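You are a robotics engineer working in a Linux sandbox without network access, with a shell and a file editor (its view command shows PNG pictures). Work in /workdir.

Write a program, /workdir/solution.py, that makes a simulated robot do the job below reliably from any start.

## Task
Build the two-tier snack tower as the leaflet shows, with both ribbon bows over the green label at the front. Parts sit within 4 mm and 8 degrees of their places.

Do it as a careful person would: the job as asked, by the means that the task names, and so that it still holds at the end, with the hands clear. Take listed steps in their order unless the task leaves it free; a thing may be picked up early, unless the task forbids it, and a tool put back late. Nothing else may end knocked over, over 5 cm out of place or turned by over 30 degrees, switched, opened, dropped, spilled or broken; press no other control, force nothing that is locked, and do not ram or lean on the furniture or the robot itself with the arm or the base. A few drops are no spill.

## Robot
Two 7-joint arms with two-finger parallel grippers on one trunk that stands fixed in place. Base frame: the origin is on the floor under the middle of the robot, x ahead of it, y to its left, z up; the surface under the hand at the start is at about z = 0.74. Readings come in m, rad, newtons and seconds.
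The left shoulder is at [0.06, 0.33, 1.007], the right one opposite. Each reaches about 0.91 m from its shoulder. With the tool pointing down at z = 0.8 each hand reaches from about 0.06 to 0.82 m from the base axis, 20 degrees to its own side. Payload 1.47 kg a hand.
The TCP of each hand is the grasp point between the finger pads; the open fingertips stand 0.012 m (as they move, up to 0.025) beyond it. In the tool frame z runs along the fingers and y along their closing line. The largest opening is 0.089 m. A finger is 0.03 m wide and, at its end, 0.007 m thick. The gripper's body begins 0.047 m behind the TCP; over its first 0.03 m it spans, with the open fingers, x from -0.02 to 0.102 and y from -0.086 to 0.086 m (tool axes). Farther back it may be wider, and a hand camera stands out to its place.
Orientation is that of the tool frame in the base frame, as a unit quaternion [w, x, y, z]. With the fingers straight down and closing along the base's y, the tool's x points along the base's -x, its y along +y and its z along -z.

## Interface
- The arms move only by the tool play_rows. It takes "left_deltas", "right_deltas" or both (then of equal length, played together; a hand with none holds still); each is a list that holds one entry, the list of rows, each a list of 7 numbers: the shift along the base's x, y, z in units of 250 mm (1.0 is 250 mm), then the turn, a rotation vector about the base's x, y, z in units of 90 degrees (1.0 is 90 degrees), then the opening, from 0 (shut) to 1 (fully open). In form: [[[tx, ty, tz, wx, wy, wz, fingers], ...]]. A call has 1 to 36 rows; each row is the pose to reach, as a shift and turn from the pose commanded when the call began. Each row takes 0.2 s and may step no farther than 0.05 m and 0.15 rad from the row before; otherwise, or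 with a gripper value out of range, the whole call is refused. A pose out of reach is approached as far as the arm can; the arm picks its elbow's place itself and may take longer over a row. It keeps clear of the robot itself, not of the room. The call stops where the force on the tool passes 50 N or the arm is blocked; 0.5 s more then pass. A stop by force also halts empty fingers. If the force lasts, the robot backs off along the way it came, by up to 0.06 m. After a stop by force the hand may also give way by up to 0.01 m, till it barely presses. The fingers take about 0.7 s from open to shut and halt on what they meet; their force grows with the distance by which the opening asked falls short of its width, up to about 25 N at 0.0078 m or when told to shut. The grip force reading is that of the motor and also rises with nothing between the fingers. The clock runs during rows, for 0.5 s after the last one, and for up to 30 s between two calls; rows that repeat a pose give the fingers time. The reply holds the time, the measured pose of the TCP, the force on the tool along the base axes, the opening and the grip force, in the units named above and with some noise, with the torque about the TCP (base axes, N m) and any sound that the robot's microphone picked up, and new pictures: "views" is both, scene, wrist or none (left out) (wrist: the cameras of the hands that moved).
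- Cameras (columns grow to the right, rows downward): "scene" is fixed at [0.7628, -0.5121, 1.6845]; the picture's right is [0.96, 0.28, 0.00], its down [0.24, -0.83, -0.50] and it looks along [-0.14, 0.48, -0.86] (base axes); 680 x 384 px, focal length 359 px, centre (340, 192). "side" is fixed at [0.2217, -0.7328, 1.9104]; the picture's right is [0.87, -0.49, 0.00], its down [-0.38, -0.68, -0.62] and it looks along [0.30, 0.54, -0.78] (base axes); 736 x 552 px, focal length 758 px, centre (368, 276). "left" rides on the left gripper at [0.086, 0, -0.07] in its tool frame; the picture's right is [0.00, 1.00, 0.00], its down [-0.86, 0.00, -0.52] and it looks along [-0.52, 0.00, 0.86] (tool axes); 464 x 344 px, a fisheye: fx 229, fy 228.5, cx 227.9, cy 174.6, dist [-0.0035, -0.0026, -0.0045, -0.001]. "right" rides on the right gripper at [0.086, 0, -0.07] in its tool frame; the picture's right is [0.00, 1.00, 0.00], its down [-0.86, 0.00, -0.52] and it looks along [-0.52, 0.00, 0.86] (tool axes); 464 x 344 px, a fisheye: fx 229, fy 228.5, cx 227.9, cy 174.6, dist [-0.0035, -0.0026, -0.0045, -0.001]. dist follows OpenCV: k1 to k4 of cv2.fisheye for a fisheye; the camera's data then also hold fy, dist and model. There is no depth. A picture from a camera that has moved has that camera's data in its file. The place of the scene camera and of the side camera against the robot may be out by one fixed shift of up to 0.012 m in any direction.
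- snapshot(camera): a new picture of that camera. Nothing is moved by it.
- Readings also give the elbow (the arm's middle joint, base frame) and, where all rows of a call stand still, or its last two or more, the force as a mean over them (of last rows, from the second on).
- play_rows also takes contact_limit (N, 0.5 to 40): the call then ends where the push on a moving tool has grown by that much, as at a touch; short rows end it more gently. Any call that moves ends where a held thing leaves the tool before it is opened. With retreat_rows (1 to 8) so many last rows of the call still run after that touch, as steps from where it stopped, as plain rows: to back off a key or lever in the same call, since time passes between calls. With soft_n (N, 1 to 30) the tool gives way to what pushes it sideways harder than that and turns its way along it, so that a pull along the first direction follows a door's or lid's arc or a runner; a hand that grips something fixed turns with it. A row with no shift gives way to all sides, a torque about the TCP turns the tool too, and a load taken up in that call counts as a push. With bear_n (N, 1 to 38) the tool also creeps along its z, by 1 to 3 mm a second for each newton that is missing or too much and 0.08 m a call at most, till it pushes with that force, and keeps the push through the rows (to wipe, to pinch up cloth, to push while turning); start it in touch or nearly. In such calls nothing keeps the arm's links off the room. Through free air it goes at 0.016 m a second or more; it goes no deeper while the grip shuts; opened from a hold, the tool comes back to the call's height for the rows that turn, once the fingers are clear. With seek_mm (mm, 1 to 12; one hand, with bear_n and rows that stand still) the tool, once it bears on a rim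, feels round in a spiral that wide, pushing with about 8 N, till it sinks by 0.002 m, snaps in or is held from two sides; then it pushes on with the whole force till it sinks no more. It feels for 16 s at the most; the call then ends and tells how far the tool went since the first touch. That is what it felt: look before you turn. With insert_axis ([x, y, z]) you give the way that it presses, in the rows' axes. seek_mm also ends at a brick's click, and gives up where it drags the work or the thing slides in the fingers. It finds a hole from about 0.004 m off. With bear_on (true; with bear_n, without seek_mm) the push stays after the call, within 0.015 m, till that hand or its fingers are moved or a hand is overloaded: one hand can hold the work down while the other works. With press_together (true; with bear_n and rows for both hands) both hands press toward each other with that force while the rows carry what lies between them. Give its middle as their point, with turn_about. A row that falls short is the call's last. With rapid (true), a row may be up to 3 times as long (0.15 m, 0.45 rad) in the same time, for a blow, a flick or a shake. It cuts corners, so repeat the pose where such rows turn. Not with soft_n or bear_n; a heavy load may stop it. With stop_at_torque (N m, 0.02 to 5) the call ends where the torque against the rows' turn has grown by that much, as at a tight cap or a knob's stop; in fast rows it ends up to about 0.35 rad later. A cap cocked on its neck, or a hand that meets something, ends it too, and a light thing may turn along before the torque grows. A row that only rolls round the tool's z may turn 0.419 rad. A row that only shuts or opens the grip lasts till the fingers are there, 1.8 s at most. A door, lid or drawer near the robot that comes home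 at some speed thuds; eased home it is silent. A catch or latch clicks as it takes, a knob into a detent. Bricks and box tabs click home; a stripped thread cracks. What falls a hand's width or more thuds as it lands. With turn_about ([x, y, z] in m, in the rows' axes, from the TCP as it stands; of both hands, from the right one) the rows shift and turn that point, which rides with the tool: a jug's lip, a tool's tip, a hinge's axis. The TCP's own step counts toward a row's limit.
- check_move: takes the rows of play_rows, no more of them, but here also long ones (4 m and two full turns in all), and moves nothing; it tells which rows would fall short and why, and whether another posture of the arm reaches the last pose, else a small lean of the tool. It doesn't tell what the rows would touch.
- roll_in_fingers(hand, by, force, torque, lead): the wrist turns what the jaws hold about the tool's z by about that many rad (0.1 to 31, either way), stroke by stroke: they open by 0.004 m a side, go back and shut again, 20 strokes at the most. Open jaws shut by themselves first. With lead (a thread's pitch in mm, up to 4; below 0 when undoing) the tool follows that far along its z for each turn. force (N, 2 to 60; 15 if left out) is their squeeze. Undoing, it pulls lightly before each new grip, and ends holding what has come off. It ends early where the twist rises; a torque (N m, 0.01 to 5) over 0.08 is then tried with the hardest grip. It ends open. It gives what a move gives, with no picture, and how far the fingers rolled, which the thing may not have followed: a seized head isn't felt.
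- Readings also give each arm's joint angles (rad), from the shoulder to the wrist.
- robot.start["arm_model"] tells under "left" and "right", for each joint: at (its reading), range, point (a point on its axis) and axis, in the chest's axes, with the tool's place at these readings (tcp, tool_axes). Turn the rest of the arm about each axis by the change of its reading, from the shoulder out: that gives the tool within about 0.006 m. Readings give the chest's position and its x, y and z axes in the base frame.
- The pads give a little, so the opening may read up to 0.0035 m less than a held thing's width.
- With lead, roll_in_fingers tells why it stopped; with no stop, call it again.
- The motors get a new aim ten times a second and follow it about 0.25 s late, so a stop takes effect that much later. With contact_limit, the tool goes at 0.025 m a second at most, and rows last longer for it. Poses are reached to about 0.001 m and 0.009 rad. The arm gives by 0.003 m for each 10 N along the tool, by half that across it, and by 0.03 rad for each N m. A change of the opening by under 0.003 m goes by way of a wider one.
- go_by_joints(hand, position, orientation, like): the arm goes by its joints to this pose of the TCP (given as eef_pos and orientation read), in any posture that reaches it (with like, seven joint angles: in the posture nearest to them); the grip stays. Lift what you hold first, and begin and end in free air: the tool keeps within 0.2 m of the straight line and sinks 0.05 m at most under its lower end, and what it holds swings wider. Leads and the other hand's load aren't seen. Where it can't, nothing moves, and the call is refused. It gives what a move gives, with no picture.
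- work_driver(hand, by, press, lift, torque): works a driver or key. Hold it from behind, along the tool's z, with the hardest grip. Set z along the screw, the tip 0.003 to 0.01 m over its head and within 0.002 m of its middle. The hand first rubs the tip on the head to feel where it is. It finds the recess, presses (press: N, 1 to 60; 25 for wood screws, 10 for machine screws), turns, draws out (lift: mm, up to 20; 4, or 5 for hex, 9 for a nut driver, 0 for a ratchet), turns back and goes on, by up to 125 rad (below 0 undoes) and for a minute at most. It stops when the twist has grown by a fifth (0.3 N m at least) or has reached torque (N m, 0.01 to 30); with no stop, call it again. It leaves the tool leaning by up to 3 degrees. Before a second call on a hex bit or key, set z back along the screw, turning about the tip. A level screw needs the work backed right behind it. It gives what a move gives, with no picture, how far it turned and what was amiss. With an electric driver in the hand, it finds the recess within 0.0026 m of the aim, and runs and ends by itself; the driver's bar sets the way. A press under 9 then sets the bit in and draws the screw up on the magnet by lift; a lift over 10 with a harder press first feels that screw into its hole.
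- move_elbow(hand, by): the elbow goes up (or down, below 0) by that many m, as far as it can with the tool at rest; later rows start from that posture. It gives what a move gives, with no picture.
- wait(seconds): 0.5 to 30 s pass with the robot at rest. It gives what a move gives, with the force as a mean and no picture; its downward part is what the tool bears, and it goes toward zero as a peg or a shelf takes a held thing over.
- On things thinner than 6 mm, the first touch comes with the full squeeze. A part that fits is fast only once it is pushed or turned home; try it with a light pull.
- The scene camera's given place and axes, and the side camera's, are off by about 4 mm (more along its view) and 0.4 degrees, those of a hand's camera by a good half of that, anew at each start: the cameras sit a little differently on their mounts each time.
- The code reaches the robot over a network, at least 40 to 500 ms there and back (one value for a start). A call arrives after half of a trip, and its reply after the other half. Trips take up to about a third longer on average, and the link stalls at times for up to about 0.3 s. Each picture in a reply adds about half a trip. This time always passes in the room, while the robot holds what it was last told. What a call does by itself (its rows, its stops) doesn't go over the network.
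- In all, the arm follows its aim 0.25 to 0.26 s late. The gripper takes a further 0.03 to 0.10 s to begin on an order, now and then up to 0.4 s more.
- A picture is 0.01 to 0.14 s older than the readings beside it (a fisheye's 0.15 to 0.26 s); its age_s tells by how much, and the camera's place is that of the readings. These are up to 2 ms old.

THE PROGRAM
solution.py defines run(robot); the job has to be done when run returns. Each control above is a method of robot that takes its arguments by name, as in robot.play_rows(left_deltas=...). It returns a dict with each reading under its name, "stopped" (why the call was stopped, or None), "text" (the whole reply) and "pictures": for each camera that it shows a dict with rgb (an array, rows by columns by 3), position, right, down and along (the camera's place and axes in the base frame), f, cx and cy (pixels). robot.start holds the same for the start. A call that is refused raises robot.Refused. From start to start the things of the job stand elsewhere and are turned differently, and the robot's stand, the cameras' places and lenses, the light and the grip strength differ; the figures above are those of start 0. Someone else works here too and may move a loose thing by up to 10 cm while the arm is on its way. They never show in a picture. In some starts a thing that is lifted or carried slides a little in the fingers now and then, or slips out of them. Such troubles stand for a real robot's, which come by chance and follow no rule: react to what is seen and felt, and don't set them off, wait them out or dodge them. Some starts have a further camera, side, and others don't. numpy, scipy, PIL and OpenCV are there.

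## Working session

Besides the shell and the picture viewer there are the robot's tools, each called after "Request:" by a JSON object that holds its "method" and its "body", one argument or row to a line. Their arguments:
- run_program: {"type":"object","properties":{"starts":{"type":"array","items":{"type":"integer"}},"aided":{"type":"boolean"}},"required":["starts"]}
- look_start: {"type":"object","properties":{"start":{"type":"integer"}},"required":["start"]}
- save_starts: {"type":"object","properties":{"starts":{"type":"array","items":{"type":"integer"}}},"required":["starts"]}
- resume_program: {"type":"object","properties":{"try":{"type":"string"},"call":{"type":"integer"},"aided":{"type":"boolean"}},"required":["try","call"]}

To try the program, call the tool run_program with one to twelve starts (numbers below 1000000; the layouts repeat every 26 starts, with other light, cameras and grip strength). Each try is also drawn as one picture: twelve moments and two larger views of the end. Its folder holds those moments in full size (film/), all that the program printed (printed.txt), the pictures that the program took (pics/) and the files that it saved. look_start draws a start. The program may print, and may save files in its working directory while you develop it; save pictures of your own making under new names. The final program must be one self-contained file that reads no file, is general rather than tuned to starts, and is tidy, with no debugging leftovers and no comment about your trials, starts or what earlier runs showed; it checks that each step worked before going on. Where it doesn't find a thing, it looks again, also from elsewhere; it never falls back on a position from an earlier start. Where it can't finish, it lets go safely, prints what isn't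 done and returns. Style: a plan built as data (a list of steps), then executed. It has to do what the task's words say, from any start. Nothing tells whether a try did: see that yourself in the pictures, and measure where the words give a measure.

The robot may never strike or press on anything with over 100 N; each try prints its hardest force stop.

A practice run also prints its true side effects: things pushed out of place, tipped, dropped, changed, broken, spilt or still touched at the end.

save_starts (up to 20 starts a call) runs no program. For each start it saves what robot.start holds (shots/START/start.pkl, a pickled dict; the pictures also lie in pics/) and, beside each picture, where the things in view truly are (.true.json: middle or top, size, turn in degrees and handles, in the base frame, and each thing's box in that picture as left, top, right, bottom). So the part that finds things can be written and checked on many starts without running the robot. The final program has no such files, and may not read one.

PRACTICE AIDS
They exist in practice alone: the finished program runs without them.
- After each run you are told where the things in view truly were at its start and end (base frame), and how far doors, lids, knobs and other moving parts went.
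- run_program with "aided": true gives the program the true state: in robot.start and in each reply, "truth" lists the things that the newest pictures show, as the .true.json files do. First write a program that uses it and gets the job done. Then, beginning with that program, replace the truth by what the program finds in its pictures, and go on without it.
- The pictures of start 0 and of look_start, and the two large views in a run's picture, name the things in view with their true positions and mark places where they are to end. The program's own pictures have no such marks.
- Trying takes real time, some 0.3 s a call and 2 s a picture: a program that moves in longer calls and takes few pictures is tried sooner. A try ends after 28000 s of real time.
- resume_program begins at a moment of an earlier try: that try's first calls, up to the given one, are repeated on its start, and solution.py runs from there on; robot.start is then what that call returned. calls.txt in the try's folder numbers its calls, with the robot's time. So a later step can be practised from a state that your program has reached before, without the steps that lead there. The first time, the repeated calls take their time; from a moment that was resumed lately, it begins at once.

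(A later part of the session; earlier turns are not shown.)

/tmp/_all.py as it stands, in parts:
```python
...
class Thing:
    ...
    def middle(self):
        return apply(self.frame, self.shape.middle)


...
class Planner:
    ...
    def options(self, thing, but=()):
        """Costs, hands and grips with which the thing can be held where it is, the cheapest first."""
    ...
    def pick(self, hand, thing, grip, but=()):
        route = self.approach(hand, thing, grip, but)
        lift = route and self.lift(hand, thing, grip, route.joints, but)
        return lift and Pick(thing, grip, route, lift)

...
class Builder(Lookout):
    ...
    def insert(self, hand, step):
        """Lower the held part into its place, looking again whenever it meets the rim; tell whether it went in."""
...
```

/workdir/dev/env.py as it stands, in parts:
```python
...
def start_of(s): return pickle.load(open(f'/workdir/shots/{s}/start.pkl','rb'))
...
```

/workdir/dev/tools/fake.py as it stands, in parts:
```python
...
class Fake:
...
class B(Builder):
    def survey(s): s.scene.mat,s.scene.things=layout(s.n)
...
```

```bash
cd /workdir/dev; cat > tools/runfake.sh <<'E'
export OMP_NUM_THREADS=1 OPENBLAS_NUM_THREADS=1; T=/workdir/dev/tools/fake.py; (timeout 560 python3 $T -q $(seq 0 2 25) > /tmp/o1 2>&1 &  timeout 560 python3 $T -q $(seq 1 2 25) > /tmp/o2 2>&1; wait); cat /tmp/o1 /tmp/o2 | grep -v 'Not done' | uniq -c
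E
bash tools/runfake.sh
```

```text
      1 == 0: left 0 picks 18 cpu 5 clock 411
      1 == 2: left 0 picks 18 cpu 6 clock 429
      9 Trouble with the brown pack at the front left of the base: no grip on the brown pack was found.
      1 == 4: left 9 picks 12 cpu 13 clock 276
      1    UNREACHED right [ 0.3104 -0.1138  0.8426]
      1 [0] short right [ 0.    0.   -0.07] None [ 0.5 -0.7  0. ]
      1 Trouble with the toffee bar at the front of the upper tier: the right arm found no free way.
      1    UNREACHED right [ 0.3104 -0.1138  0.8426]
      1 [0] short right [ 0.    0.   -0.07] None [ 0.5 -0.7  0. ]
      1 Trouble with the toffee bar at the front of the upper tier: the right arm found no free way.
      1    UNREACHED right [ 0.3104 -0.1138  0.8426]
      1 [0] short right [ 0.    0.   -0.07] None [ 0.5 -0.7  0. ]
      1 Trouble with the toffee bar at the front of the upper tier: the right arm found no free way.
      1    UNREACHED right [ 0.3104 -0.1138  0.8426]
      1 [0] short right [ 0.    0.   -0.07] None [ 0.5 -0.7  0. ]
      1 Trouble with the toffee bar at the front of the upper tier: the right arm found no free way.
      1    UNREACHED right [ 0.3104 -0.1138  0.8426]
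      1 [0] short right [ 0.    0.   -0.07] None [ 0.5 -0.7  0. ]
      1 Trouble with the toffee bar at the front of the upper tier: the right arm found no free way.
      1    UNREACHED right [ 0.3104 -0.1138  0.8426]
      1 [0] short right [ 0.    0.   -0.07] None [ 0.5 -0.7  0. ]
      1 Trouble with the toffee bar at the front of the upper tier: the right arm found no free way.
      1    UNREACHED right [ 0.3104 -0.1138  0.8426]
      1 [0] short right [ 0.    0.   -0.07] None [ 0.5 -0.7  0. ]
      1 Trouble with the toffee bar at the front of the upper tier: the right arm found no free way.
      1    UNREACHED right [ 0.3104 -0.1138  0.8426]
      1 [0] short right [ 0.    0.   -0.07] None [ 0.5 -0.7  0. ]
      1    UNREACHED right [ 0.3104 -0.1138  0.8426]
      1 [0] short right [ 0.    0.   -0.07] None [ 0.5 -0.7  0. ]
      1 == 6: left 3 picks 24 cpu 11 clock 403
      1    UNREACHED right [ 0.7074 -0.046   0.9694]
      1 [0] short right [ 0.08 -0.04  0.01] None [-0.6 -1.   1.1]
      1    UNREACHED right [ 0.7118 -0.0486  0.969 ]
      1 [0] short right [ 0.08 -0.04  0.02] None [-0.6 -1.   1.1]
      1    UNREACHED right [ 0.7035 -0.0437  0.9669]
      1 [0] short right [ 0.08 -0.04  0.02] None [-0.6 -1.   1.1]
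      1    UNREACHED right [ 0.7209 -0.0538  0.9705]
      1 [0] short right [ 0.07 -0.04  0.03] None [-0.6 -1.   1.1]
      1    UNREACHED right [ 0.7229 -0.055   0.9754]
      1    UNREACHED right [ 0.7035 -0.0437  0.9669]
      1 [0] short right [ 0.08 -0.04  0.01] None [-0.6 -1.   1.1]
      1    UNREACHED right [ 0.7209 -0.0538  0.9705]
      1 [0] short right [ 0.07 -0.04  0.03] None [-0.6 -1.   1.1]
      1    UNREACHED right [ 0.7229 -0.055   0.9754]
      1    UNREACHED right [ 0.7035 -0.0437  0.9669]
      1 [0] short right [ 0.08 -0.04  0.01] None [-0.6 -1.   1.1]
      1    UNREACHED right [ 0.7209 -0.0538  0.9705]
      1 [0] short right [ 0.07 -0.04  0.03] None [-0.6 -1.   1.1]
      1    UNREACHED right [ 0.7229 -0.055   0.9754]
      1    UNREACHED right [ 0.7038 -0.0437  0.9669]
      1 [0] short right [ 0.08 -0.04  0.01] None [-0.6 -1.   1.1]
      1    UNREACHED right [ 0.721  -0.0538  0.9705]
      1 [0] short right [ 0.07 -0.04  0.03] None [-0.6 -1.   1.1]
      1    UNREACHED right [ 0.7229 -0.055   0.9754]
      1    UNREACHED right [ 0.7035 -0.0434  0.9669]
      1 [0] short right [ 0.08 -0.05  0.01] None [-0.6 -1.   1.1]
      1    UNREACHED right [ 0.7209 -0.0538  0.9705]
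      1 [0] short right [ 0.07 -0.04  0.03] None [-0.6 -1.   1.1]
      1    UNREACHED right [ 0.7229 -0.055   0.9754]
      1    UNREACHED right [ 0.7031 -0.0437  0.9669]
      1 [0] short right [ 0.08 -0.04  0.01] None [-0.6 -1.   1.1]
      1    UNREACHED right [ 0.7209 -0.0538  0.9705]
      1 [0] short right [ 0.07 -0.04  0.03] None [-0.6 -1.   1.1]
      1    UNREACHED right [ 0.7229 -0.055   0.9754]
      1    UNREACHED right [ 0.7035 -0.0441  0.9669]
      1 [0] short right [ 0.08 -0.04  0.01] None [-0.6 -1.   1.1]
      1    UNREACHED right [ 0.7209 -0.0539  0.9705]
      1 [0] short right [ 0.07 -0.04  0.03] None [-0.6 -1.   1.1]
      1    UNREACHED right [ 0.7229 -0.055   0.9754]
      1    UNREACHED right [ 0.6977 -0.04    0.9654]
      1 [0] short right [ 0.08 -0.04  0.01] None [-0.6 -1.   1.1]
      1    UNREACHED right [ 0.7209 -0.0538  0.9705]
      1 [0] short right [ 0.07 -0.04  0.03] None [-0.6 -1.   1.1]
      1    UNREACHED right [ 0.7229 -0.055   0.9754]
      1    UNREACHED right [ 0.7037 -0.0433  0.9669]
      1 [0] short right [ 0.08 -0.05  0.01] None [-0.6 -1.   1.1]
      1    UNREACHED right [ 0.721  -0.0538  0.9705]
      1 [0] short right [ 0.07 -0.04  0.03] None [-0.6 -1.   1.1]
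      1    UNREACHED right [ 0.7229 -0.055   0.9754]
      1    UNREACHED right [ 0.7032 -0.0433  0.9669]
      1 [0] short right [ 0.08 -0.05  0.01] None [-0.6 -1.   1.1]
      1    UNREACHED right [ 0.721  -0.0538  0.9706]
      1 [0] short right [ 0.07 -0.04  0.03] None [-0.6 -1.   1.1]
      1    UNREACHED right [ 0.7229 -0.055   0.9754]
      1    UNREACHED right [ 0.7029 -0.0437  0.9669]
      1 [0] short right [ 0.08 -0.04  0.01] None [-0.6 -1.   1.1]
      1    UNREACHED right [ 0.7209 -0.0539  0.9706]
      1 [0] short right [ 0.07 -0.04  0.03] None [-0.6 -1.   1.1]
      1    UNREACHED right [ 0.7229 -0.055   0.9754]
      1    UNREACHED right [ 0.7032 -0.0442  0.9669]
      1 [0] short right [ 0.08 -0.04  0.01] None [-0.6 -1.   1.1]
      1    UNREACHED right [ 0.7209 -0.0539  0.9705]
      1 [0] short right [ 0.07 -0.04  0.03] None [-0.6 -1.   1.1]
      1    UNREACHED right [ 0.7229 -0.055   0.9754]
      1    UNREACHED right [ 0.6973 -0.0406  0.9654]
      1 [0] short right [ 0.08 -0.04  0.01] None [-0.6 -1.   1.1]
      1    UNREACHED right [ 0.7209 -0.0539  0.9705]
      1 [0] short right [ 0.07 -0.04  0.03] None [-0.6 -1.   1.1]
      1    UNREACHED right [ 0.7229 -0.055   0.9754]
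      1    UNREACHED right [ 0.7074 -0.046   0.9694]
      1 [0] short right [ 0.08 -0.04  0.01] None [-0.6 -1.   1.1]
      1    UNREACHED right [ 0.7118 -0.0486  0.969 ]
      1 [0] short right [ 0.08 -0.04  0.02] None [-0.6 -1.   1.1]
      1    UNREACHED right [ 0.7035 -0.0437  0.9669]
      1 [0] short right [ 0.08 -0.04  0.02] None [-0.6 -1.   1.1]
      1    UNREACHED right [ 0.7209 -0.0538  0.9705]
      1 [0] short right [ 0.07 -0.04  0.03] None [-0.6 -1.   1.1]
      1    UNREACHED right [ 0.7229 -0.055   0.9754]
      1    UNREACHED right [ 0.7035 -0.0437  0.9669]
      1 [0] short right [ 0.08 -0.04  0.01] None [-0.6 -1.   1.1]
      1    UNREACHED right [ 0.7209 -0.0538  0.9705]
      1 [0] short right [ 0.07 -0.04  0.03] None [-0.6 -1.   1.1]
      1    UNREACHED right [ 0.7229 -0.055   0.9754]
      1    UNREACHED right [ 0.7035 -0.0437  0.9669]
      1 [0] short right [ 0.08 -0.04  0.01] None [-0.6 -1.   1.1]
      1    UNREACHED right [ 0.7209 -0.0538  0.9705]
      1 [0] short right [ 0.07 -0.04  0.03] None [-0.6 -1.   1.1]
      1    UNREACHED right [ 0.7229 -0.055   0.9754]
      1    UNREACHED right [ 0.7038 -0.0437  0.9669]
      1 [0] short right [ 0.08 -0.04  0.01] None [-0.6 -1.   1.1]
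      1    UNREACHED right [ 0.721  -0.0538  0.9705]
      1 [0] short right [ 0.07 -0.04  0.03] None [-0.6 -1.   1.1]
      1    UNREACHED right [ 0.7229 -0.055   0.9754]
      1    UNREACHED right [ 0.7035 -0.0434  0.9669]
      1 [0] short right [ 0.08 -0.05  0.01] None [-0.6 -1.   1.1]
      1    UNREACHED right [ 0.7209 -0.0538  0.9705]
      1 [0] short right [ 0.07 -0.04  0.03] None [-0.6 -1.   1.1]
      1    UNREACHED right [ 0.7229 -0.055   0.9754]
      1    UNREACHED right [ 0.7031 -0.0437  0.9669]
      1 [0] short right [ 0.08 -0.04  0.01] None [-0.6 -1.   1.1]
      1    UNREACHED right [ 0.7209 -0.0538  0.9705]
      1 [0] short right [ 0.07 -0.04  0.03] None [-0.6 -1.   1.1]
      1    UNREACHED right [ 0.7229 -0.055   0.9754]
      1    UNREACHED right [ 0.7035 -0.0441  0.9669]
      1 [0] short right [ 0.08 -0.04  0.01] None [-0.6 -1.   1.1]
      1    UNREACHED right [ 0.7209 -0.0539  0.9705]
      1 [0] short right [ 0.07 -0.04  0.03] None [-0.6 -1.   1.1]
      1    UNREACHED right [ 0.7229 -0.055   0.9754]
      1    UNREACHED right [ 0.6977 -0.04    0.9654]
      1 [0] short right [ 0.08 -0.04  0.01] None [-0.6 -1.   1.1]
      1    UNREACHED right [ 0.7209 -0.0538  0.9705]
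      1 [0] short right [ 0.07 -0.04  0.03] None [-0.6 -1.   1.1]
      1    UNREACHED right [ 0.7229 -0.055   0.9754]
      1    UNREACHED right [ 0.7037 -0.0433  0.9669]
      1 [0] short right [ 0.08 -0.05  0.01] None [-0.6 -1.   1.1]
      1    UNREACHED right [ 0.721  -0.0538  0.9705]
      1 [0] short right [ 0.07 -0.04  0.03] None [-0.6 -1.   1.1]
      1    UNREACHED right [ 0.7229 -0.055   0.9754]
      1    UNREACHED right [ 0.7032 -0.0433  0.9669]
      1 [0] short right [ 0.08 -0.05  0.01] None [-0.6 -1.   1.1]
      1    UNREACHED right [ 0.721  -0.0538  0.9706]
      1 [0] short right [ 0.07 -0.04  0.03] None [-0.6 -1.   1.1]
      1    UNREACHED right [ 0.7229 -0.055   0.9754]
      1    UNREACHED right [ 0.7029 -0.0437  0.9669]
      1 [0] short right [ 0.08 -0.04  0.01] None [-0.6 -1.   1.1]
      1    UNREACHED right [ 0.7209 -0.0539  0.9706]
      1 [0] short right [ 0.07 -0.04  0.03] None [-0.6 -1.   1.1]
      1    UNREACHED right [ 0.7229 -0.055   0.9754]
      1    UNREACHED right [ 0.7032 -0.0442  0.9669]
      1 [0] short right [ 0.08 -0.04  0.01] None [-0.6 -1.   1.1]
      1    UNREACHED right [ 0.7209 -0.0539  0.9705]
      1 [0] short right [ 0.07 -0.04  0.03] None [-0.6 -1.   1.1]
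      1    UNREACHED right [ 0.7229 -0.055   0.9754]
      1    UNREACHED right [ 0.6973 -0.0406  0.9654]
      1 [0] short right [ 0.08 -0.04  0.01] None [-0.6 -1.   1.1]
      1    UNREACHED right [ 0.7209 -0.0539  0.9705]
      1 [0] short right [ 0.07 -0.04  0.03] None [-0.6 -1.   1.1]
      1    UNREACHED right [ 0.7229 -0.055   0.9754]
      1    UNREACHED right [ 0.7074 -0.046   0.9694]
      1 [0] short right [ 0.08 -0.04  0.01] None [-0.6 -1.   1.1]
      1    UNREACHED right [ 0.7118 -0.0486  0.969 ]
      1 [0] short right [ 0.08 -0.04  0.02] None [-0.6 -1.   1.1]
      1    UNREACHED right [ 0.7035 -0.0437  0.9669]
      1 [0] short right [ 0.08 -0.04  0.02] None [-0.6 -1.   1.1]
      1    UNREACHED right [ 0.7209 -0.0538  0.9705]
      1 [0] short right [ 0.07 -0.04  0.03] None [-0.6 -1.   1.1]
      1    UNREACHED right [ 0.7229 -0.055   0.9754]
      1    UNREACHED right [ 0.7035 -0.0437  0.9669]
      1 [0] short right [ 0.08 -0.04  0.01] None [-0.6 -1.   1.1]
      1    UNREACHED right [ 0.7209 -0.0538  0.9705]
      1 [0] short right [ 0.07 -0.04  0.03] None [-0.6 -1.   1.1]
      1    UNREACHED right [ 0.7229 -0.055   0.9754]
      1    UNREACHED right [ 0.7035 -0.0437  0.9669]
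      1 [0] short right [ 0.08 -0.04  0.01] None [-0.6 -1.   1.1]
      1    UNREACHED right [ 0.7209 -0.0538  0.9705]
      1 [0] short right [ 0.07 -0.04  0.03] None [-0.6 -1.   1.1]
      1    UNREACHED right [ 0.7229 -0.055   0.9754]
      1    UNREACHED right [ 0.7038 -0.0437  0.9669]
      1 [0] short right [ 0.08 -0.04  0.01] None [-0.6 -1.   1.1]
      1    UNREACHED right [ 0.721  -0.0538  0.9705]
      1 [0] short right [ 0.07 -0.04  0.03] None [-0.6 -1.   1.1]
      1    UNREACHED right [ 0.7229 -0.055   0.9754]
      1    UNREACHED right [ 0.7035 -0.0434  0.9669]
      1 [0] short right [ 0.08 -0.05  0.01] None [-0.6 -1.   1.1]
      1    UNREACHED right [ 0.7209 -0.0538  0.9705]
      1 [0] short right [ 0.07 -0.04  0.03] None [-0.6 -1.   1.1]
      1    UNREACHED right [ 0.7229 -0.055   0.9754]
      1    UNREACHED right [ 0.7031 -0.0437  0.9669]
      1 [0] short right [ 0.08 -0.04  0.01] None [-0.6 -1.   1.1]
      1    UNREACHED right [ 0.7209 -0.0538  0.9705]
      1 [0] short right [ 0.07 -0.04  0.03] None [-0.6 -1.   1.1]
      1    UNREACHED right [ 0.7229 -0.055   0.9754]
      1    UNREACHED right [ 0.7035 -0.0441  0.9669]
      1 [0] short right [ 0.08 -0.04  0.01] None [-0.6 -1.   1.1]
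      1    UNREACHED right [ 0.7209 -0.0539  0.9705]
      1 [0] short right [ 0.07 -0.04  0.03] None [-0.6 -1.   1.1]
      1    UNREACHED right [ 0.7229 -0.055   0.9754]
      1    UNREACHED right [ 0.6977 -0.04    0.9654]
      1 [0] short right [ 0.08 -0.04  0.01] None [-0.6 -1.   1.1]
      1    UNREACHED right [ 0.7209 -0.0538  0.9705]
      1 [0] short right [ 0.07 -0.04  0.03] None [-0.6 -1.   1.1]
      1    UNREACHED right [ 0.7229 -0.055   0.9754]
      1    UNREACHED right [ 0.7037 -0.0433  0.9669]
      1 [0] short right [ 0.08 -0.05  0.01] None [-0.6 -1.   1.1]
      1    UNREACHED right [ 0.721  -0.0538  0.9705]
      1 [0] short right [ 0.07 -0.04  0.03] None [-0.6 -1.   1.1]
      1    UNREACHED right [ 0.7229 -0.055   0.9754]
      1    UNREACHED right [ 0.7032 -0.0433  0.9669]
      1 [0] short right [ 0.08 -0.05  0.01] None [-0.6 -1.   1.1]
      1    UNREACHED right [ 0.721  -0.0538  0.9706]
      1 [0] short right [ 0.07 -0.04  0.03] None [-0.6 -1.   1.1]
      1    UNREACHED right [ 0.7229 -0.055   0.9754]
      1    UNREACHED right [ 0.7029 -0.0437  0.9669]
      1 [0] short right [ 0.08 -0.04  0.01] None [-0.6 -1.   1.1]
      1    UNREACHED right [ 0.7209 -0.0539  0.9706]
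      1 [0] short right [ 0.07 -0.04  0.03] None [-0.6 -1.   1.1]
      1    UNREACHED right [ 0.7229 -0.055   0.9754]
      1    UNREACHED right [ 0.7032 -0.0442  0.9669]
      1 [0] short right [ 0.08 -0.04  0.01] None [-0.6 -1.   1.1]
      1    UNREACHED right [ 0.7209 -0.0539  0.9705]
      1 [0] short right [ 0.07 -0.04  0.03] None [-0.6 -1.   1.1]
      1    UNREACHED right [ 0.7229 -0.055   0.9754]
      1    UNREACHED right [ 0.6973 -0.0406  0.9654]
      1 [0] short right [ 0.08 -0.04  0.01] None [-0.6 -1.   1.1]
      1    UNREACHED right [ 0.7209 -0.0539  0.9705]
      1 [0] short right [ 0.07 -0.04  0.03] None [-0.6 -1.   1.1]
      1    UNREACHED right [ 0.7229 -0.055   0.9754]
      1    UNREACHED right [ 0.7074 -0.046   0.9694]
      1 [0] short right [ 0.08 -0.04  0.01] None [-0.6 -1.   1.1]
      1    UNREACHED right [ 0.7118 -0.0486  0.969 ]
      1 [0] short right [ 0.08 -0.04  0.02] None [-0.6 -1.   1.1]
      1    UNREACHED right [ 0.7035 -0.0437  0.9669]
      1 [0] short right [ 0.08 -0.04  0.02] None [-0.6 -1.   1.1]
      1    UNREACHED right [ 0.7209 -0.0538  0.9705]
      1 [0] short right [ 0.07 -0.04  0.03] None [-0.6 -1.   1.1]
      1    UNREACHED right [ 0.7229 -0.055   0.9754]
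      1    UNREACHED right [ 0.7035 -0.0437  0.9669]
      1 [0] short right [ 0.08 -0.04  0.01] None [-0.6 -1.   1.1]
      1    UNREACHED right [ 0.7209 -0.0538  0.9705]
      1 [0] short right [ 0.07 -0.04  0.03] None [-0.6 -1.   1.1]
      1    UNREACHED right [ 0.7229 -0.055   0.9754]
      1    UNREACHED right [ 0.7035 -0.0437  0.9669]
< truncated lines 253-431 >
...one [-0.6 -1.   1.1]
      1    UNREACHED right [ 0.7209 -0.0539  0.9706]
      1 [0] short right [ 0.07 -0.04  0.03] None [-0.6 -1.   1.1]
      1    UNREACHED right [ 0.7229 -0.055   0.9754]
      1    UNREACHED right [ 0.7032 -0.0442  0.9669]
      1 [0] short right [ 0.08 -0.04  0.01] None [-0.6 -1.   1.1]
      1    UNREACHED right [ 0.7209 -0.0539  0.9705]
      1 [0] short right [ 0.07 -0.04  0.03] None [-0.6 -1.   1.1]
      1    UNREACHED right [ 0.7229 -0.055   0.9754]
      1    UNREACHED right [ 0.6973 -0.0406  0.9654]
      1 [0] short right [ 0.08 -0.04  0.01] None [-0.6 -1.   1.1]
      1    UNREACHED right [ 0.7209 -0.0539  0.9705]
      1 [0] short right [ 0.07 -0.04  0.03] None [-0.6 -1.   1.1]
      1    UNREACHED right [ 0.7229 -0.055   0.9754]
      1    UNREACHED right [ 0.7074 -0.046   0.9694]
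      1 [0] short right [ 0.08 -0.04  0.01] None [-0.6 -1.   1.1]
      1    UNREACHED right [ 0.7118 -0.0486  0.969 ]
      1 [0] short right [ 0.08 -0.04  0.02] None [-0.6 -1.   1.1]
      1    UNREACHED right [ 0.7035 -0.0437  0.9669]
      1 [0] short right [ 0.08 -0.04  0.02] None [-0.6 -1.   1.1]
      1    UNREACHED right [ 0.7209 -0.0538  0.9705]
      1 [0] short right [ 0.07 -0.04  0.03] None [-0.6 -1.   1.1]
      1    UNREACHED right [ 0.7229 -0.055   0.9754]
      1    UNREACHED right [ 0.7035 -0.0437  0.9669]
      1 [0] short right [ 0.08 -0.04  0.01] None [-0.6 -1.   1.1]
      1    UNREACHED right [ 0.7209 -0.0538  0.9705]
      1 [0] short right [ 0.07 -0.04  0.03] None [-0.6 -1.   1.1]
      1    UNREACHED right [ 0.7229 -0.055   0.9754]
      1    UNREACHED right [ 0.7035 -0.0437  0.9669]
      1 [0] short right [ 0.08 -0.04  0.01] None [-0.6 -1.   1.1]
      1    UNREACHED right [ 0.7209 -0.0538  0.9705]
      1 [0] short right [ 0.07 -0.04  0.03] None [-0.6 -1.   1.1]
      1    UNREACHED right [ 0.7229 -0.055   0.9754]
      1    UNREACHED right [ 0.7038 -0.0437  0.9669]
      1 [0] short right [ 0.08 -0.04  0.01] None [-0.6 -1.   1.1]
      1    UNREACHED right [ 0.721  -0.0538  0.9705]
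      1 [0] short right [ 0.07 -0.04  0.03] None [-0.6 -1.   1.1]
      1    UNREACHED right [ 0.7229 -0.055   0.9754]
      1    UNREACHED right [ 0.7035 -0.0434  0.9669]
      1 [0] short right [ 0.08 -0.05  0.01] None [-0.6 -1.   1.1]
      1    UNREACHED right [ 0.7209 -0.0538  0.9705]
      1 [0] short right [ 0.07 -0.04  0.03] None [-0.6 -1.   1.1]
      1    UNREACHED right [ 0.7229 -0.055   0.9754]
      1    UNREACHED right [ 0.7031 -0.0437  0.9669]
      1 [0] short right [ 0.08 -0.04  0.01] None [-0.6 -1.   1.1]
      1    UNREACHED right [ 0.7209 -0.0538  0.9705]
      1 [0] short right [ 0.07 -0.04  0.03] None [-0.6 -1.   1.1]
      1    UNREACHED right [ 0.7229 -0.055   0.9754]
      1    UNREACHED right [ 0.7035 -0.0441  0.9669]
      1 [0] short right [ 0.08 -0.04  0.01] None [-0.6 -1.   1.1]
      1    UNREACHED right [ 0.7209 -0.0539  0.9705]
      1 [0] short right [ 0.07 -0.04  0.03] None [-0.6 -1.   1.1]
      1    UNREACHED right [ 0.7229 -0.055   0.9754]
      1    UNREACHED right [ 0.6977 -0.04    0.9654]
      1 [0] short right [ 0.08 -0.04  0.01] None [-0.6 -1.   1.1]
      1    UNREACHED right [ 0.7209 -0.0538  0.9705]
      1 [0] short right [ 0.07 -0.04  0.03] None [-0.6 -1.   1.1]
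      1    UNREACHED right [ 0.7229 -0.055   0.9754]
      1    UNREACHED right [ 0.7037 -0.0433  0.9669]
      1 [0] short right [ 0.08 -0.05  0.01] None [-0.6 -1.   1.1]
      1    UNREACHED right [ 0.721  -0.0538  0.9705]
      1 [0] short right [ 0.07 -0.04  0.03] None [-0.6 -1.   1.1]
      1    UNREACHED right [ 0.7229 -0.055   0.9754]
      1    UNREACHED right [ 0.7032 -0.0433  0.9669]
      1 [0] short right [ 0.08 -0.05  0.01] None [-0.6 -1.   1.1]
      1    UNREACHED right [ 0.721  -0.0538  0.9706]
      1 [0] short right [ 0.07 -0.04  0.03] None [-0.6 -1.   1.1]
      1    UNREACHED right [ 0.7229 -0.055   0.9754]
      1    UNREACHED right [ 0.7029 -0.0437  0.9669]
      1 [0] short right [ 0.08 -0.04  0.01] None [-0.6 -1.   1.1]
      1    UNREACHED right [ 0.7209 -0.0539  0.9706]
      1 [0] short right [ 0.07 -0.04  0.03] None [-0.6 -1.   1.1]
      1    UNREACHED right [ 0.7229 -0.055   0.9754]
      1    UNREACHED right [ 0.7032 -0.0442  0.9669]
      1 [0] short right [ 0.08 -0.04  0.01] None [-0.6 -1.   1.1]
      1    UNREACHED right [ 0.7209 -0.0539  0.9705]
      1 [0] short right [ 0.07 -0.04  0.03] None [-0.6 -1.   1.1]
      1    UNREACHED right [ 0.7229 -0.055   0.9754]
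      1    UNREACHED right [ 0.6973 -0.0406  0.9654]
      1 [0] short right [ 0.08 -0.04  0.01] None [-0.6 -1.   1.1]
      1    UNREACHED right [ 0.7209 -0.0539  0.9705]
      1 [0] short right [ 0.07 -0.04  0.03] None [-0.6 -1.   1.1]
      1    UNREACHED right [ 0.7229 -0.055   0.9754]
      1    UNREACHED right [ 0.7074 -0.046   0.9694]
      1 [0] short right [ 0.08 -0.04  0.01] None [-0.6 -1.   1.1]
      1    UNREACHED right [ 0.7118 -0.0486  0.969 ]
      1 [0] short right [ 0.08 -0.04  0.02] None [-0.6 -1.   1.1]
      1    UNREACHED right [ 0.7035 -0.0437  0.9669]
      1 [0] short right [ 0.08 -0.04  0.02] None [-0.6 -1.   1.1]
      1    UNREACHED right [ 0.7209 -0.0538  0.9705]
      1 [0] short right [ 0.07 -0.04  0.03] None [-0.6 -1.   1.1]
      1    UNREACHED right [ 0.7229 -0.055   0.9754]
      1    UNREACHED right [ 0.7035 -0.0437  0.9669]
      1 [0] short right [ 0.08 -0.04  0.01] None [-0.6 -1.   1.1]
      1    UNREACHED right [ 0.7209 -0.0538  0.9705]
      1 [0] short right [ 0.07 -0.04  0.03] None [-0.6 -1.   1.1]
      1    UNREACHED right [ 0.7229 -0.055   0.9754]
      1    UNREACHED right [ 0.7035 -0.0437  0.9669]
      1 [0] short right [ 0.08 -0.04  0.01] None [-0.6 -1.   1.1]
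      1    UNREACHED right [ 0.7209 -0.0538  0.9705]
      1 [0] short right [ 0.07 -0.04  0.03] None [-0.6 -1.   1.1]
      1    UNREACHED right [ 0.7229 -0.055   0.9754]
      1    UNREACHED right [ 0.7038 -0.0437  0.9669]
      1 [0] short right [ 0.08 -0.04  0.01] None [-0.6 -1.   1.1]
      1    UNREACHED right [ 0.721  -0.0538  0.9705]
      1 [0] short right [ 0.07 -0.04  0.03] None [-0.6 -1.   1.1]
      1    UNREACHED right [ 0.7229 -0.055   0.9754]
      1    UNREACHED right [ 0.7035 -0.0434  0.9669]
      1 [0] short right [ 0.08 -0.05  0.01] None [-0.6 -1.   1.1]
      1    UNREACHED right [ 0.7209 -0.0538  0.9705]
      1 [0] short right [ 0.07 -0.04  0.03] None [-0.6 -1.   1.1]
      1    UNREACHED right [ 0.7229 -0.055   0.9754]
      1    UNREACHED right [ 0.7031 -0.0437  0.9669]
      1 [0] short right [ 0.08 -0.04  0.01] None [-0.6 -1.   1.1]
      1    UNREACHED right [ 0.7209 -0.0538  0.9705]
      1 [0] short right [ 0.07 -0.04  0.03] None [-0.6 -1.   1.1]
      1    UNREACHED right [ 0.7229 -0.055   0.9754]
      1    UNREACHED right [ 0.7035 -0.0441  0.9669]
      1 [0] short right [ 0.08 -0.04  0.01] None [-0.6 -1.   1.1]
      1    UNREACHED right [ 0.7209 -0.0539  0.9705]
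      1 [0] short right [ 0.07 -0.04  0.03] None [-0.6 -1.   1.1]
      1    UNREACHED right [ 0.7229 -0.055   0.9754]
      1    UNREACHED right [ 0.6977 -0.04    0.9654]
      1 [0] short right [ 0.08 -0.04  0.01] None [-0.6 -1.   1.1]
      1    UNREACHED right [ 0.7209 -0.0538  0.9705]
      1 [0] short right [ 0.07 -0.04  0.03] None [-0.6 -1.   1.1]
      1    UNREACHED right [ 0.7229 -0.055   0.9754]
      1    UNREACHED right [ 0.7037 -0.0433  0.9669]
      1 [0] short right [ 0.08 -0.05  0.01] None [-0.6 -1.   1.1]
      1    UNREACHED right [ 0.721  -0.0538  0.9705]
      1 [0] short right [ 0.07 -0.04  0.03] None [-0.6 -1.   1.1]
      1    UNREACHED right [ 0.7229 -0.055   0.9754]
      1    UNREACHED right [ 0.7032 -0.0433  0.9669]
      1 [0] short right [ 0.08 -0.05  0.01] None [-0.6 -1.   1.1]
      1    UNREACHED right [ 0.721  -0.0538  0.9706]
      1 [0] short right [ 0.07 -0.04  0.03] None [-0.6 -1.   1.1]
      1    UNREACHED right [ 0.7229 -0.055   0.9754]
      1    UNREACHED right [ 0.7029 -0.0437  0.9669]
      1 [0] short right [ 0.08 -0.04  0.01] None [-0.6 -1.   1.1]
      1    UNREACHED right [ 0.7209 -0.0539  0.9706]
      1 [0] short right [ 0.07 -0.04  0.03] None [-0.6 -1.   1.1]
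      1    UNREACHED right [ 0.7229 -0.055   0.9754]
      1    UNREACHED right [ 0.7032 -0.0442  0.9669]
      1 [0] short right [ 0.08 -0.04  0.01] None [-0.6 -1.   1.1]
      1    UNREACHED right [ 0.7209 -0.0539  0.9705]
      1 [0] short right [ 0.07 -0.04  0.03] None [-0.6 -1.   1.1]
      1    UNREACHED right [ 0.7229 -0.055   0.9754]
      1    UNREACHED right [ 0.6973 -0.0406  0.9654]
      1 [0] short right [ 0.08 -0.04  0.01] None [-0.6 -1.   1.1]
      1    UNREACHED right [ 0.7209 -0.0539  0.9705]
      1 [0] short right [ 0.07 -0.04  0.03] None [-0.6 -1.   1.1]
      1    UNREACHED right [ 0.7229 -0.055   0.9754]
      1    UNREACHED right [ 0.7074 -0.046   0.9694]
      1 [0] short right [ 0.08 -0.04  0.01] None [-0.6 -1.   1.1]
      1    UNREACHED right [ 0.7118 -0.0486  0.969 ]
      1 [0] short right [ 0.08 -0.04  0.02] None [-0.6 -1.   1.1]
      1    UNREACHED right [ 0.7035 -0.0437  0.9669]
      1 [0] short right [ 0.08 -0.04  0.02] None [-0.6 -1.   1.1]
      1    UNREACHED right [ 0.7209 -0.0538  0.9705]
      1 [0] short right [ 0.07 -0.04  0.03] None [-0.6 -1.   1.1]
      1    UNREACHED right [ 0.7229 -0.055   0.9754]
      1    UNREACHED right [ 0.7035 -0.0437  0.9669]
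      1 [0] short right [ 0.08 -0.04  0.01] None [-0.6 -1.   1.1]
      1    UNREACHED right [ 0.7209 -0.0538  0.9705]
      1 [0] short right [ 0.07 -0.04  0.03] None [-0.6 -1.   1.1]
      1    UNREACHED right [ 0.7229 -0.055   0.9754]
      1    UNREACHED right [ 0.7035 -0.0437  0.9669]
      1 [0] short right [ 0.08 -0.04  0.01] None [-0.6 -1.   1.1]
      1    UNREACHED right [ 0.7209 -0.0538  0.9705]
      1 [0] short right [ 0.07 -0.04  0.03] None [-0.6 -1.   1.1]
      1    UNREACHED right [ 0.7229 -0.055   0.9754]
      1    UNREACHED right [ 0.7038 -0.0437  0.9669]
      1 [0] short right [ 0.08 -0.04  0.01] None [-0.6 -1.   1.1]
      1    UNREACHED right [ 0.721  -0.0538  0.9705]
      1 [0] short right [ 0.07 -0.04  0.03] None [-0.6 -1.   1.1]
      1    UNREACHED right [ 0.7229 -0.055   0.9754]
      1    UNREACHED right [ 0.7035 -0.0434  0.9669]
      1 [0] short right [ 0.08 -0.05  0.01] None [-0.6 -1.   1.1]
      1    UNREACHED right [ 0.7209 -0.0538  0.9705]
      1 [0] short right [ 0.07 -0.04  0.03] None [-0.6 -1.   1.1]
      1    UNREACHED right [ 0.7229 -0.055   0.9754]
      1    UNREACHED right [ 0.7031 -0.0437  0.9669]
      1 [0] short right [ 0.08 -0.04  0.01] None [-0.6 -1.   1.1]
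      1    UNREACHED right [ 0.7209 -0.0538  0.9705]
      1 [0] short right [ 0.07 -0.04  0.03] None [-0.6 -1.   1.1]
      1    UNREACHED right [ 0.7229 -0.055   0.9754]
      1    UNREACHED right [ 0.7035 -0.0441  0.9669]
      1 [0] short right [ 0.08 -0.04  0.01] None [-0.6 -1.   1.1]
      1    UNREACHED right [ 0.7209 -0.0539  0.9705]
      1 [0] short right [ 0.07 -0.04  0.03] None [-0.6 -1.   1.1]
      1    UNREACHED right [ 0.7229 -0.055   0.9754]
      1    UNREACHED right [ 0.6977 -0.04    0.9654]
      1 [0] short right [ 0.08 -0.04  0.01] None [-0.6 -1.   1.1]
      1    UNREACHED right [ 0.7209 -0.0538  0.9705]
      1 [0] short right [ 0.07 -0.04  0.03] None [-0.6 -1.   1.1]
      1    UNREACHED right [ 0.7229 -0.055   0.9754]
      1    UNREACHED right [ 0.7037 -0.0433  0.9669]
      1 [0] short right [ 0.08 -0.05  0.01] None [-0.6 -1.   1.1]
      1    UNREACHED right [ 0.721  -0.0538  0.9705]
      1 [0] short right [ 0.07 -0.04  0.03] None [-0.6 -1.   1.1]
      1    UNREACHED right [ 0.7229 -0.055   0.9754]
      1    UNREACHED right [ 0.7032 -0.0433  0.9669]
      1 [0] short right [ 0.08 -0.05  0.01] None [-0.6 -1.   1.1]
      1    UNREACHED right [ 0.721  -0.0538  0.9706]
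      1 [0] short right [ 0.07 -0.04  0.03] None [-0.6 -1.   1.1]
      1    UNREACHED right [ 0.7229 -0.055   0.9754]
      1    UNREACHED right [ 0.7029 -0.0437  0.9669]
      1 [0] short right [ 0.08 -0.04  0.01] None [-0.6 -1.   1.1]
      1    UNREACHED right [ 0.7209 -0.0539  0.9706]
      1 [0] short right [ 0.07 -0.04  0.03] None [-0.6 -1.   1.1]
      1    UNREACHED right [ 0.7229 -0.055   0.9754]
      1    UNREACHED right [ 0.7032 -0.0442  0.9669]
      1 [0] short right [ 0.08 -0.04  0.01] None [-0.6 -1.   1.1]
      1    UNREACHED right [ 0.7209 -0.0539  0.9705]
      1 [0] short right [ 0.07 -0.04  0.03] None [-0.6 -1.   1.1]
      1    UNREACHED right [ 0.7229 -0.055   0.9754]
      1    UNREACHED right [ 0.6973 -0.0406  0.9654]
      1 [0] short right [ 0.08 -0.04  0.01] None [-0.6 -1.   1.1]
      1    UNREACHED right [ 0.7209 -0.0539  0.9705]
      1 [0] short right [ 0.07 -0.04  0.03] None [-0.6 -1.   1.1]
      1    UNREACHED right [ 0.7229 -0.055   0.9754]
      1 == 8: left 7 picks 23 cpu 18 clock 1715
      8 Trouble with the brown pack at the front left of the base: the left arm found no free way.
      1 == 10: left 9 picks 19 cpu 6 clock 258
      1 == 12: left 0 picks 18 cpu 8 clock 386
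      1 == 14: left 0 picks 20 cpu 7 clock 461
      9 Trouble with the green pack at the front of the base: no grip on the green pack was found.
      1 == 16: left 13 picks 5 cpu 11 clock 131
      9 Trouble with the green pack at the front of the base: no grip on the green pack was found.
      1 == 18: left 13 picks 4 cpu 10 clock 96
      1 == 20: left 0 picks 18 cpu 7 clock 418
      9 Trouble with the column in the base's middle: no grip on the card column was found.
      1 == 22: left 17 picks 0 cpu 7 clock 12
      1 == 24: left 0 picks 23 cpu 14 clock 532
      1 == 1: left 0 picks 18 cpu 7 clock 397
      9 Trouble with the green pack at the front of the base: no grip on the green pack was found.
      1 == 3: left 13 picks 4 cpu 7 clock 103
      1 == 5: left 0 picks 20 cpu 6 clock 457
      1 == 7: left 0 picks 19 cpu 7 clock 430
      1 == 9: left 0 picks 21 cpu 6 clock 474
      1 == 11: left 0 picks 21 cpu 7 clock 478
      1    UNREACHED left [0.3054 0.13   0.8941]
      1 [0] short left [0.  0.  0.1] None [ 0.1 -0.8 -0.1]
      1    UNREACHED left [0.3054 0.13   0.9118]
      1 [0] short left [-0.    0.    0.07] None [ 0.1 -0.8 -0.1]
      1    UNREACHED left [0.2953 0.13   0.9196]
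      1 [0] short left [ 0.0303  0.     -0.0175] None [ 0.1 -0.8 -0.1]
      8 Trouble with the green pack at the left of the base: the right arm found no free way.
      1 == 13: left 14 picks 13 cpu 6 clock 132
      1 == 15: left 0 picks 19 cpu 8 clock 425
      1 == 17: left 0 picks 20 cpu 12 clock 465
      9 Trouble with the toffee bar at the front of the upper tier: no grip on the toffee bar was found.
      1 == 19: left 3 picks 19 cpu 9 clock 454
      1 == 21: left 0 picks 20 cpu 7 clock 447
      1 == 23: left 0 picks 19 cpu 6 clock 432
      7 Trouble with the green pack at the front of the base: the right arm found no free way.
      1 == 25: left 13 picks 13 cpu 3 clock 142
```

```bash
cd /workdir/dev; cat > tools/runfake.sh <<'E'
export OMP_NUM_THREADS=1 OPENBLAS_NUM_THREADS=1; T=/workdir/dev/tools/fake.py; (timeout 560 python3 $T -q $(seq 0 2 25) > /tmp/o1 2>&1 &  timeout 560 python3 $T -q $(seq 1 2 25) > /tmp/o2 2>&1; wait); cat /tmp/o1 /tmp/o2 | awk '/^==/{print; n=0; next} /Not done/{next} {if(n++<3) print substr($0,1,150)}'
E
cat > /tmp/t2.py <<'E'
import sys; sys.path.insert(0,'/workdir/dev/tools'); sys.path.insert(0,'/workdir/dev')
from fake import *
for n in range(26):
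    b=B(Fake(start_of(n))); b.n=n; b.survey(); P_=b.planner
    for t in b.scene.all(*BOXES):
        o=P_.options(t); ok=[x for x in o[:40] if P_.pick(x[1],t,x[2])]
        if len(ok)<2:
            free=P_.options(t,[x for x in b.scene.all(*BOXES)])
            d=[np.linalg.norm((t.middle-h.arm.shoulder)[:2]).round(3) for h in b.hands]
            print(n,t.shape.name,t.middle,'axis',t.frame[:3,2].round(2),'thin',t.frame[:3,0].round(2),'d',min(d),'opts',len(o),len(ok),'free',len(free),'leaflet dx %.3f'%(b.scene.one(LEAFLET).frame[0,3]-t.middle[0]),'dy %.3f'%(t.middle[1]-b.scene.mat[1,3]))
E
python3 /tmp/t2.py 2>&1 | cut -c1-200 | head -50
```

```text
2 toffee bar [0.773 0.151 0.784] axis [0. 0. 1.] thin [-0.07  1.    0.  ] d 0.735 opts 0 0 free 52 leaflet dx 0.039 dy 0.311
3 green pack [0.852 0.185 0.759] axis [ 1.   -0.05  0.  ] thin [0.05 1.   0.  ] d 0.805 opts 0 0 free 0 leaflet dx -0.044 dy 0.235
4 brown pack [0.69  0.593 0.759] axis [-0.05  1.   -0.  ] thin [1.   0.05 0.  ] d 0.683 opts 12 0 free 32 leaflet dx 0.121 dy 0.553
4 brown pack [0.909 0.337 0.786] axis [0. 0. 1.] thin [-0.93 -0.37  0.  ] d 0.849 opts 0 0 free 0 leaflet dx -0.098 dy 0.297
5 green pack [0.836 0.323 0.751] axis [ 1.    0.07 -0.  ] thin [-0. -0. -1.] d 0.776 opts 2 0 free 20 leaflet dx -0.024 dy 0.283
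7 toffee bar [0.606 0.248 0.784] axis [0. 0. 1.] thin [-0.99 -0.1   0.  ] d 0.552 opts 0 0 free 104 leaflet dx 0.206 dy 0.258
8 green pack [0.892 0.296 0.751] axis [ 1.   -0.07  0.  ] thin [ 0. -0. -1.] d 0.833 opts 0 0 free 12 leaflet dx -0.030 dy 0.306
16 green pack [0.867 0.165 0.786] axis [0. 0. 1.] thin [ 0.67 -0.74  0.  ] d 0.824 opts 0 0 free 0 leaflet dx -0.055 dy 0.225
18 green pack [0.88  0.22  0.786] axis [0. 0. 1.] thin [ 0.39 -0.92  0.  ] d 0.827 opts 0 0 free 0 leaflet dx -0.068 dy 0.280
19 toffee bar [0.903 0.197 0.775] axis [0. 0. 1.] thin [-0.96 -0.29  0.  ] d 0.854 opts 0 0 free 0 leaflet dx -0.093 dy 0.270
22 card column [ 0.927 -0.26   0.787] axis [0. 0. 1.] thin [-0.48 -0.87  0.  ] d 0.87 opts 0 0 free 0 leaflet dx -0.115 dy -0.300
24 toffee bar [0.904 0.199 0.775] axis [0. 0. 1.] thin [0.1  0.99 0.  ] d 0.854 opts 0 0 free 10 leaflet dx -0.042 dy 0.309
```

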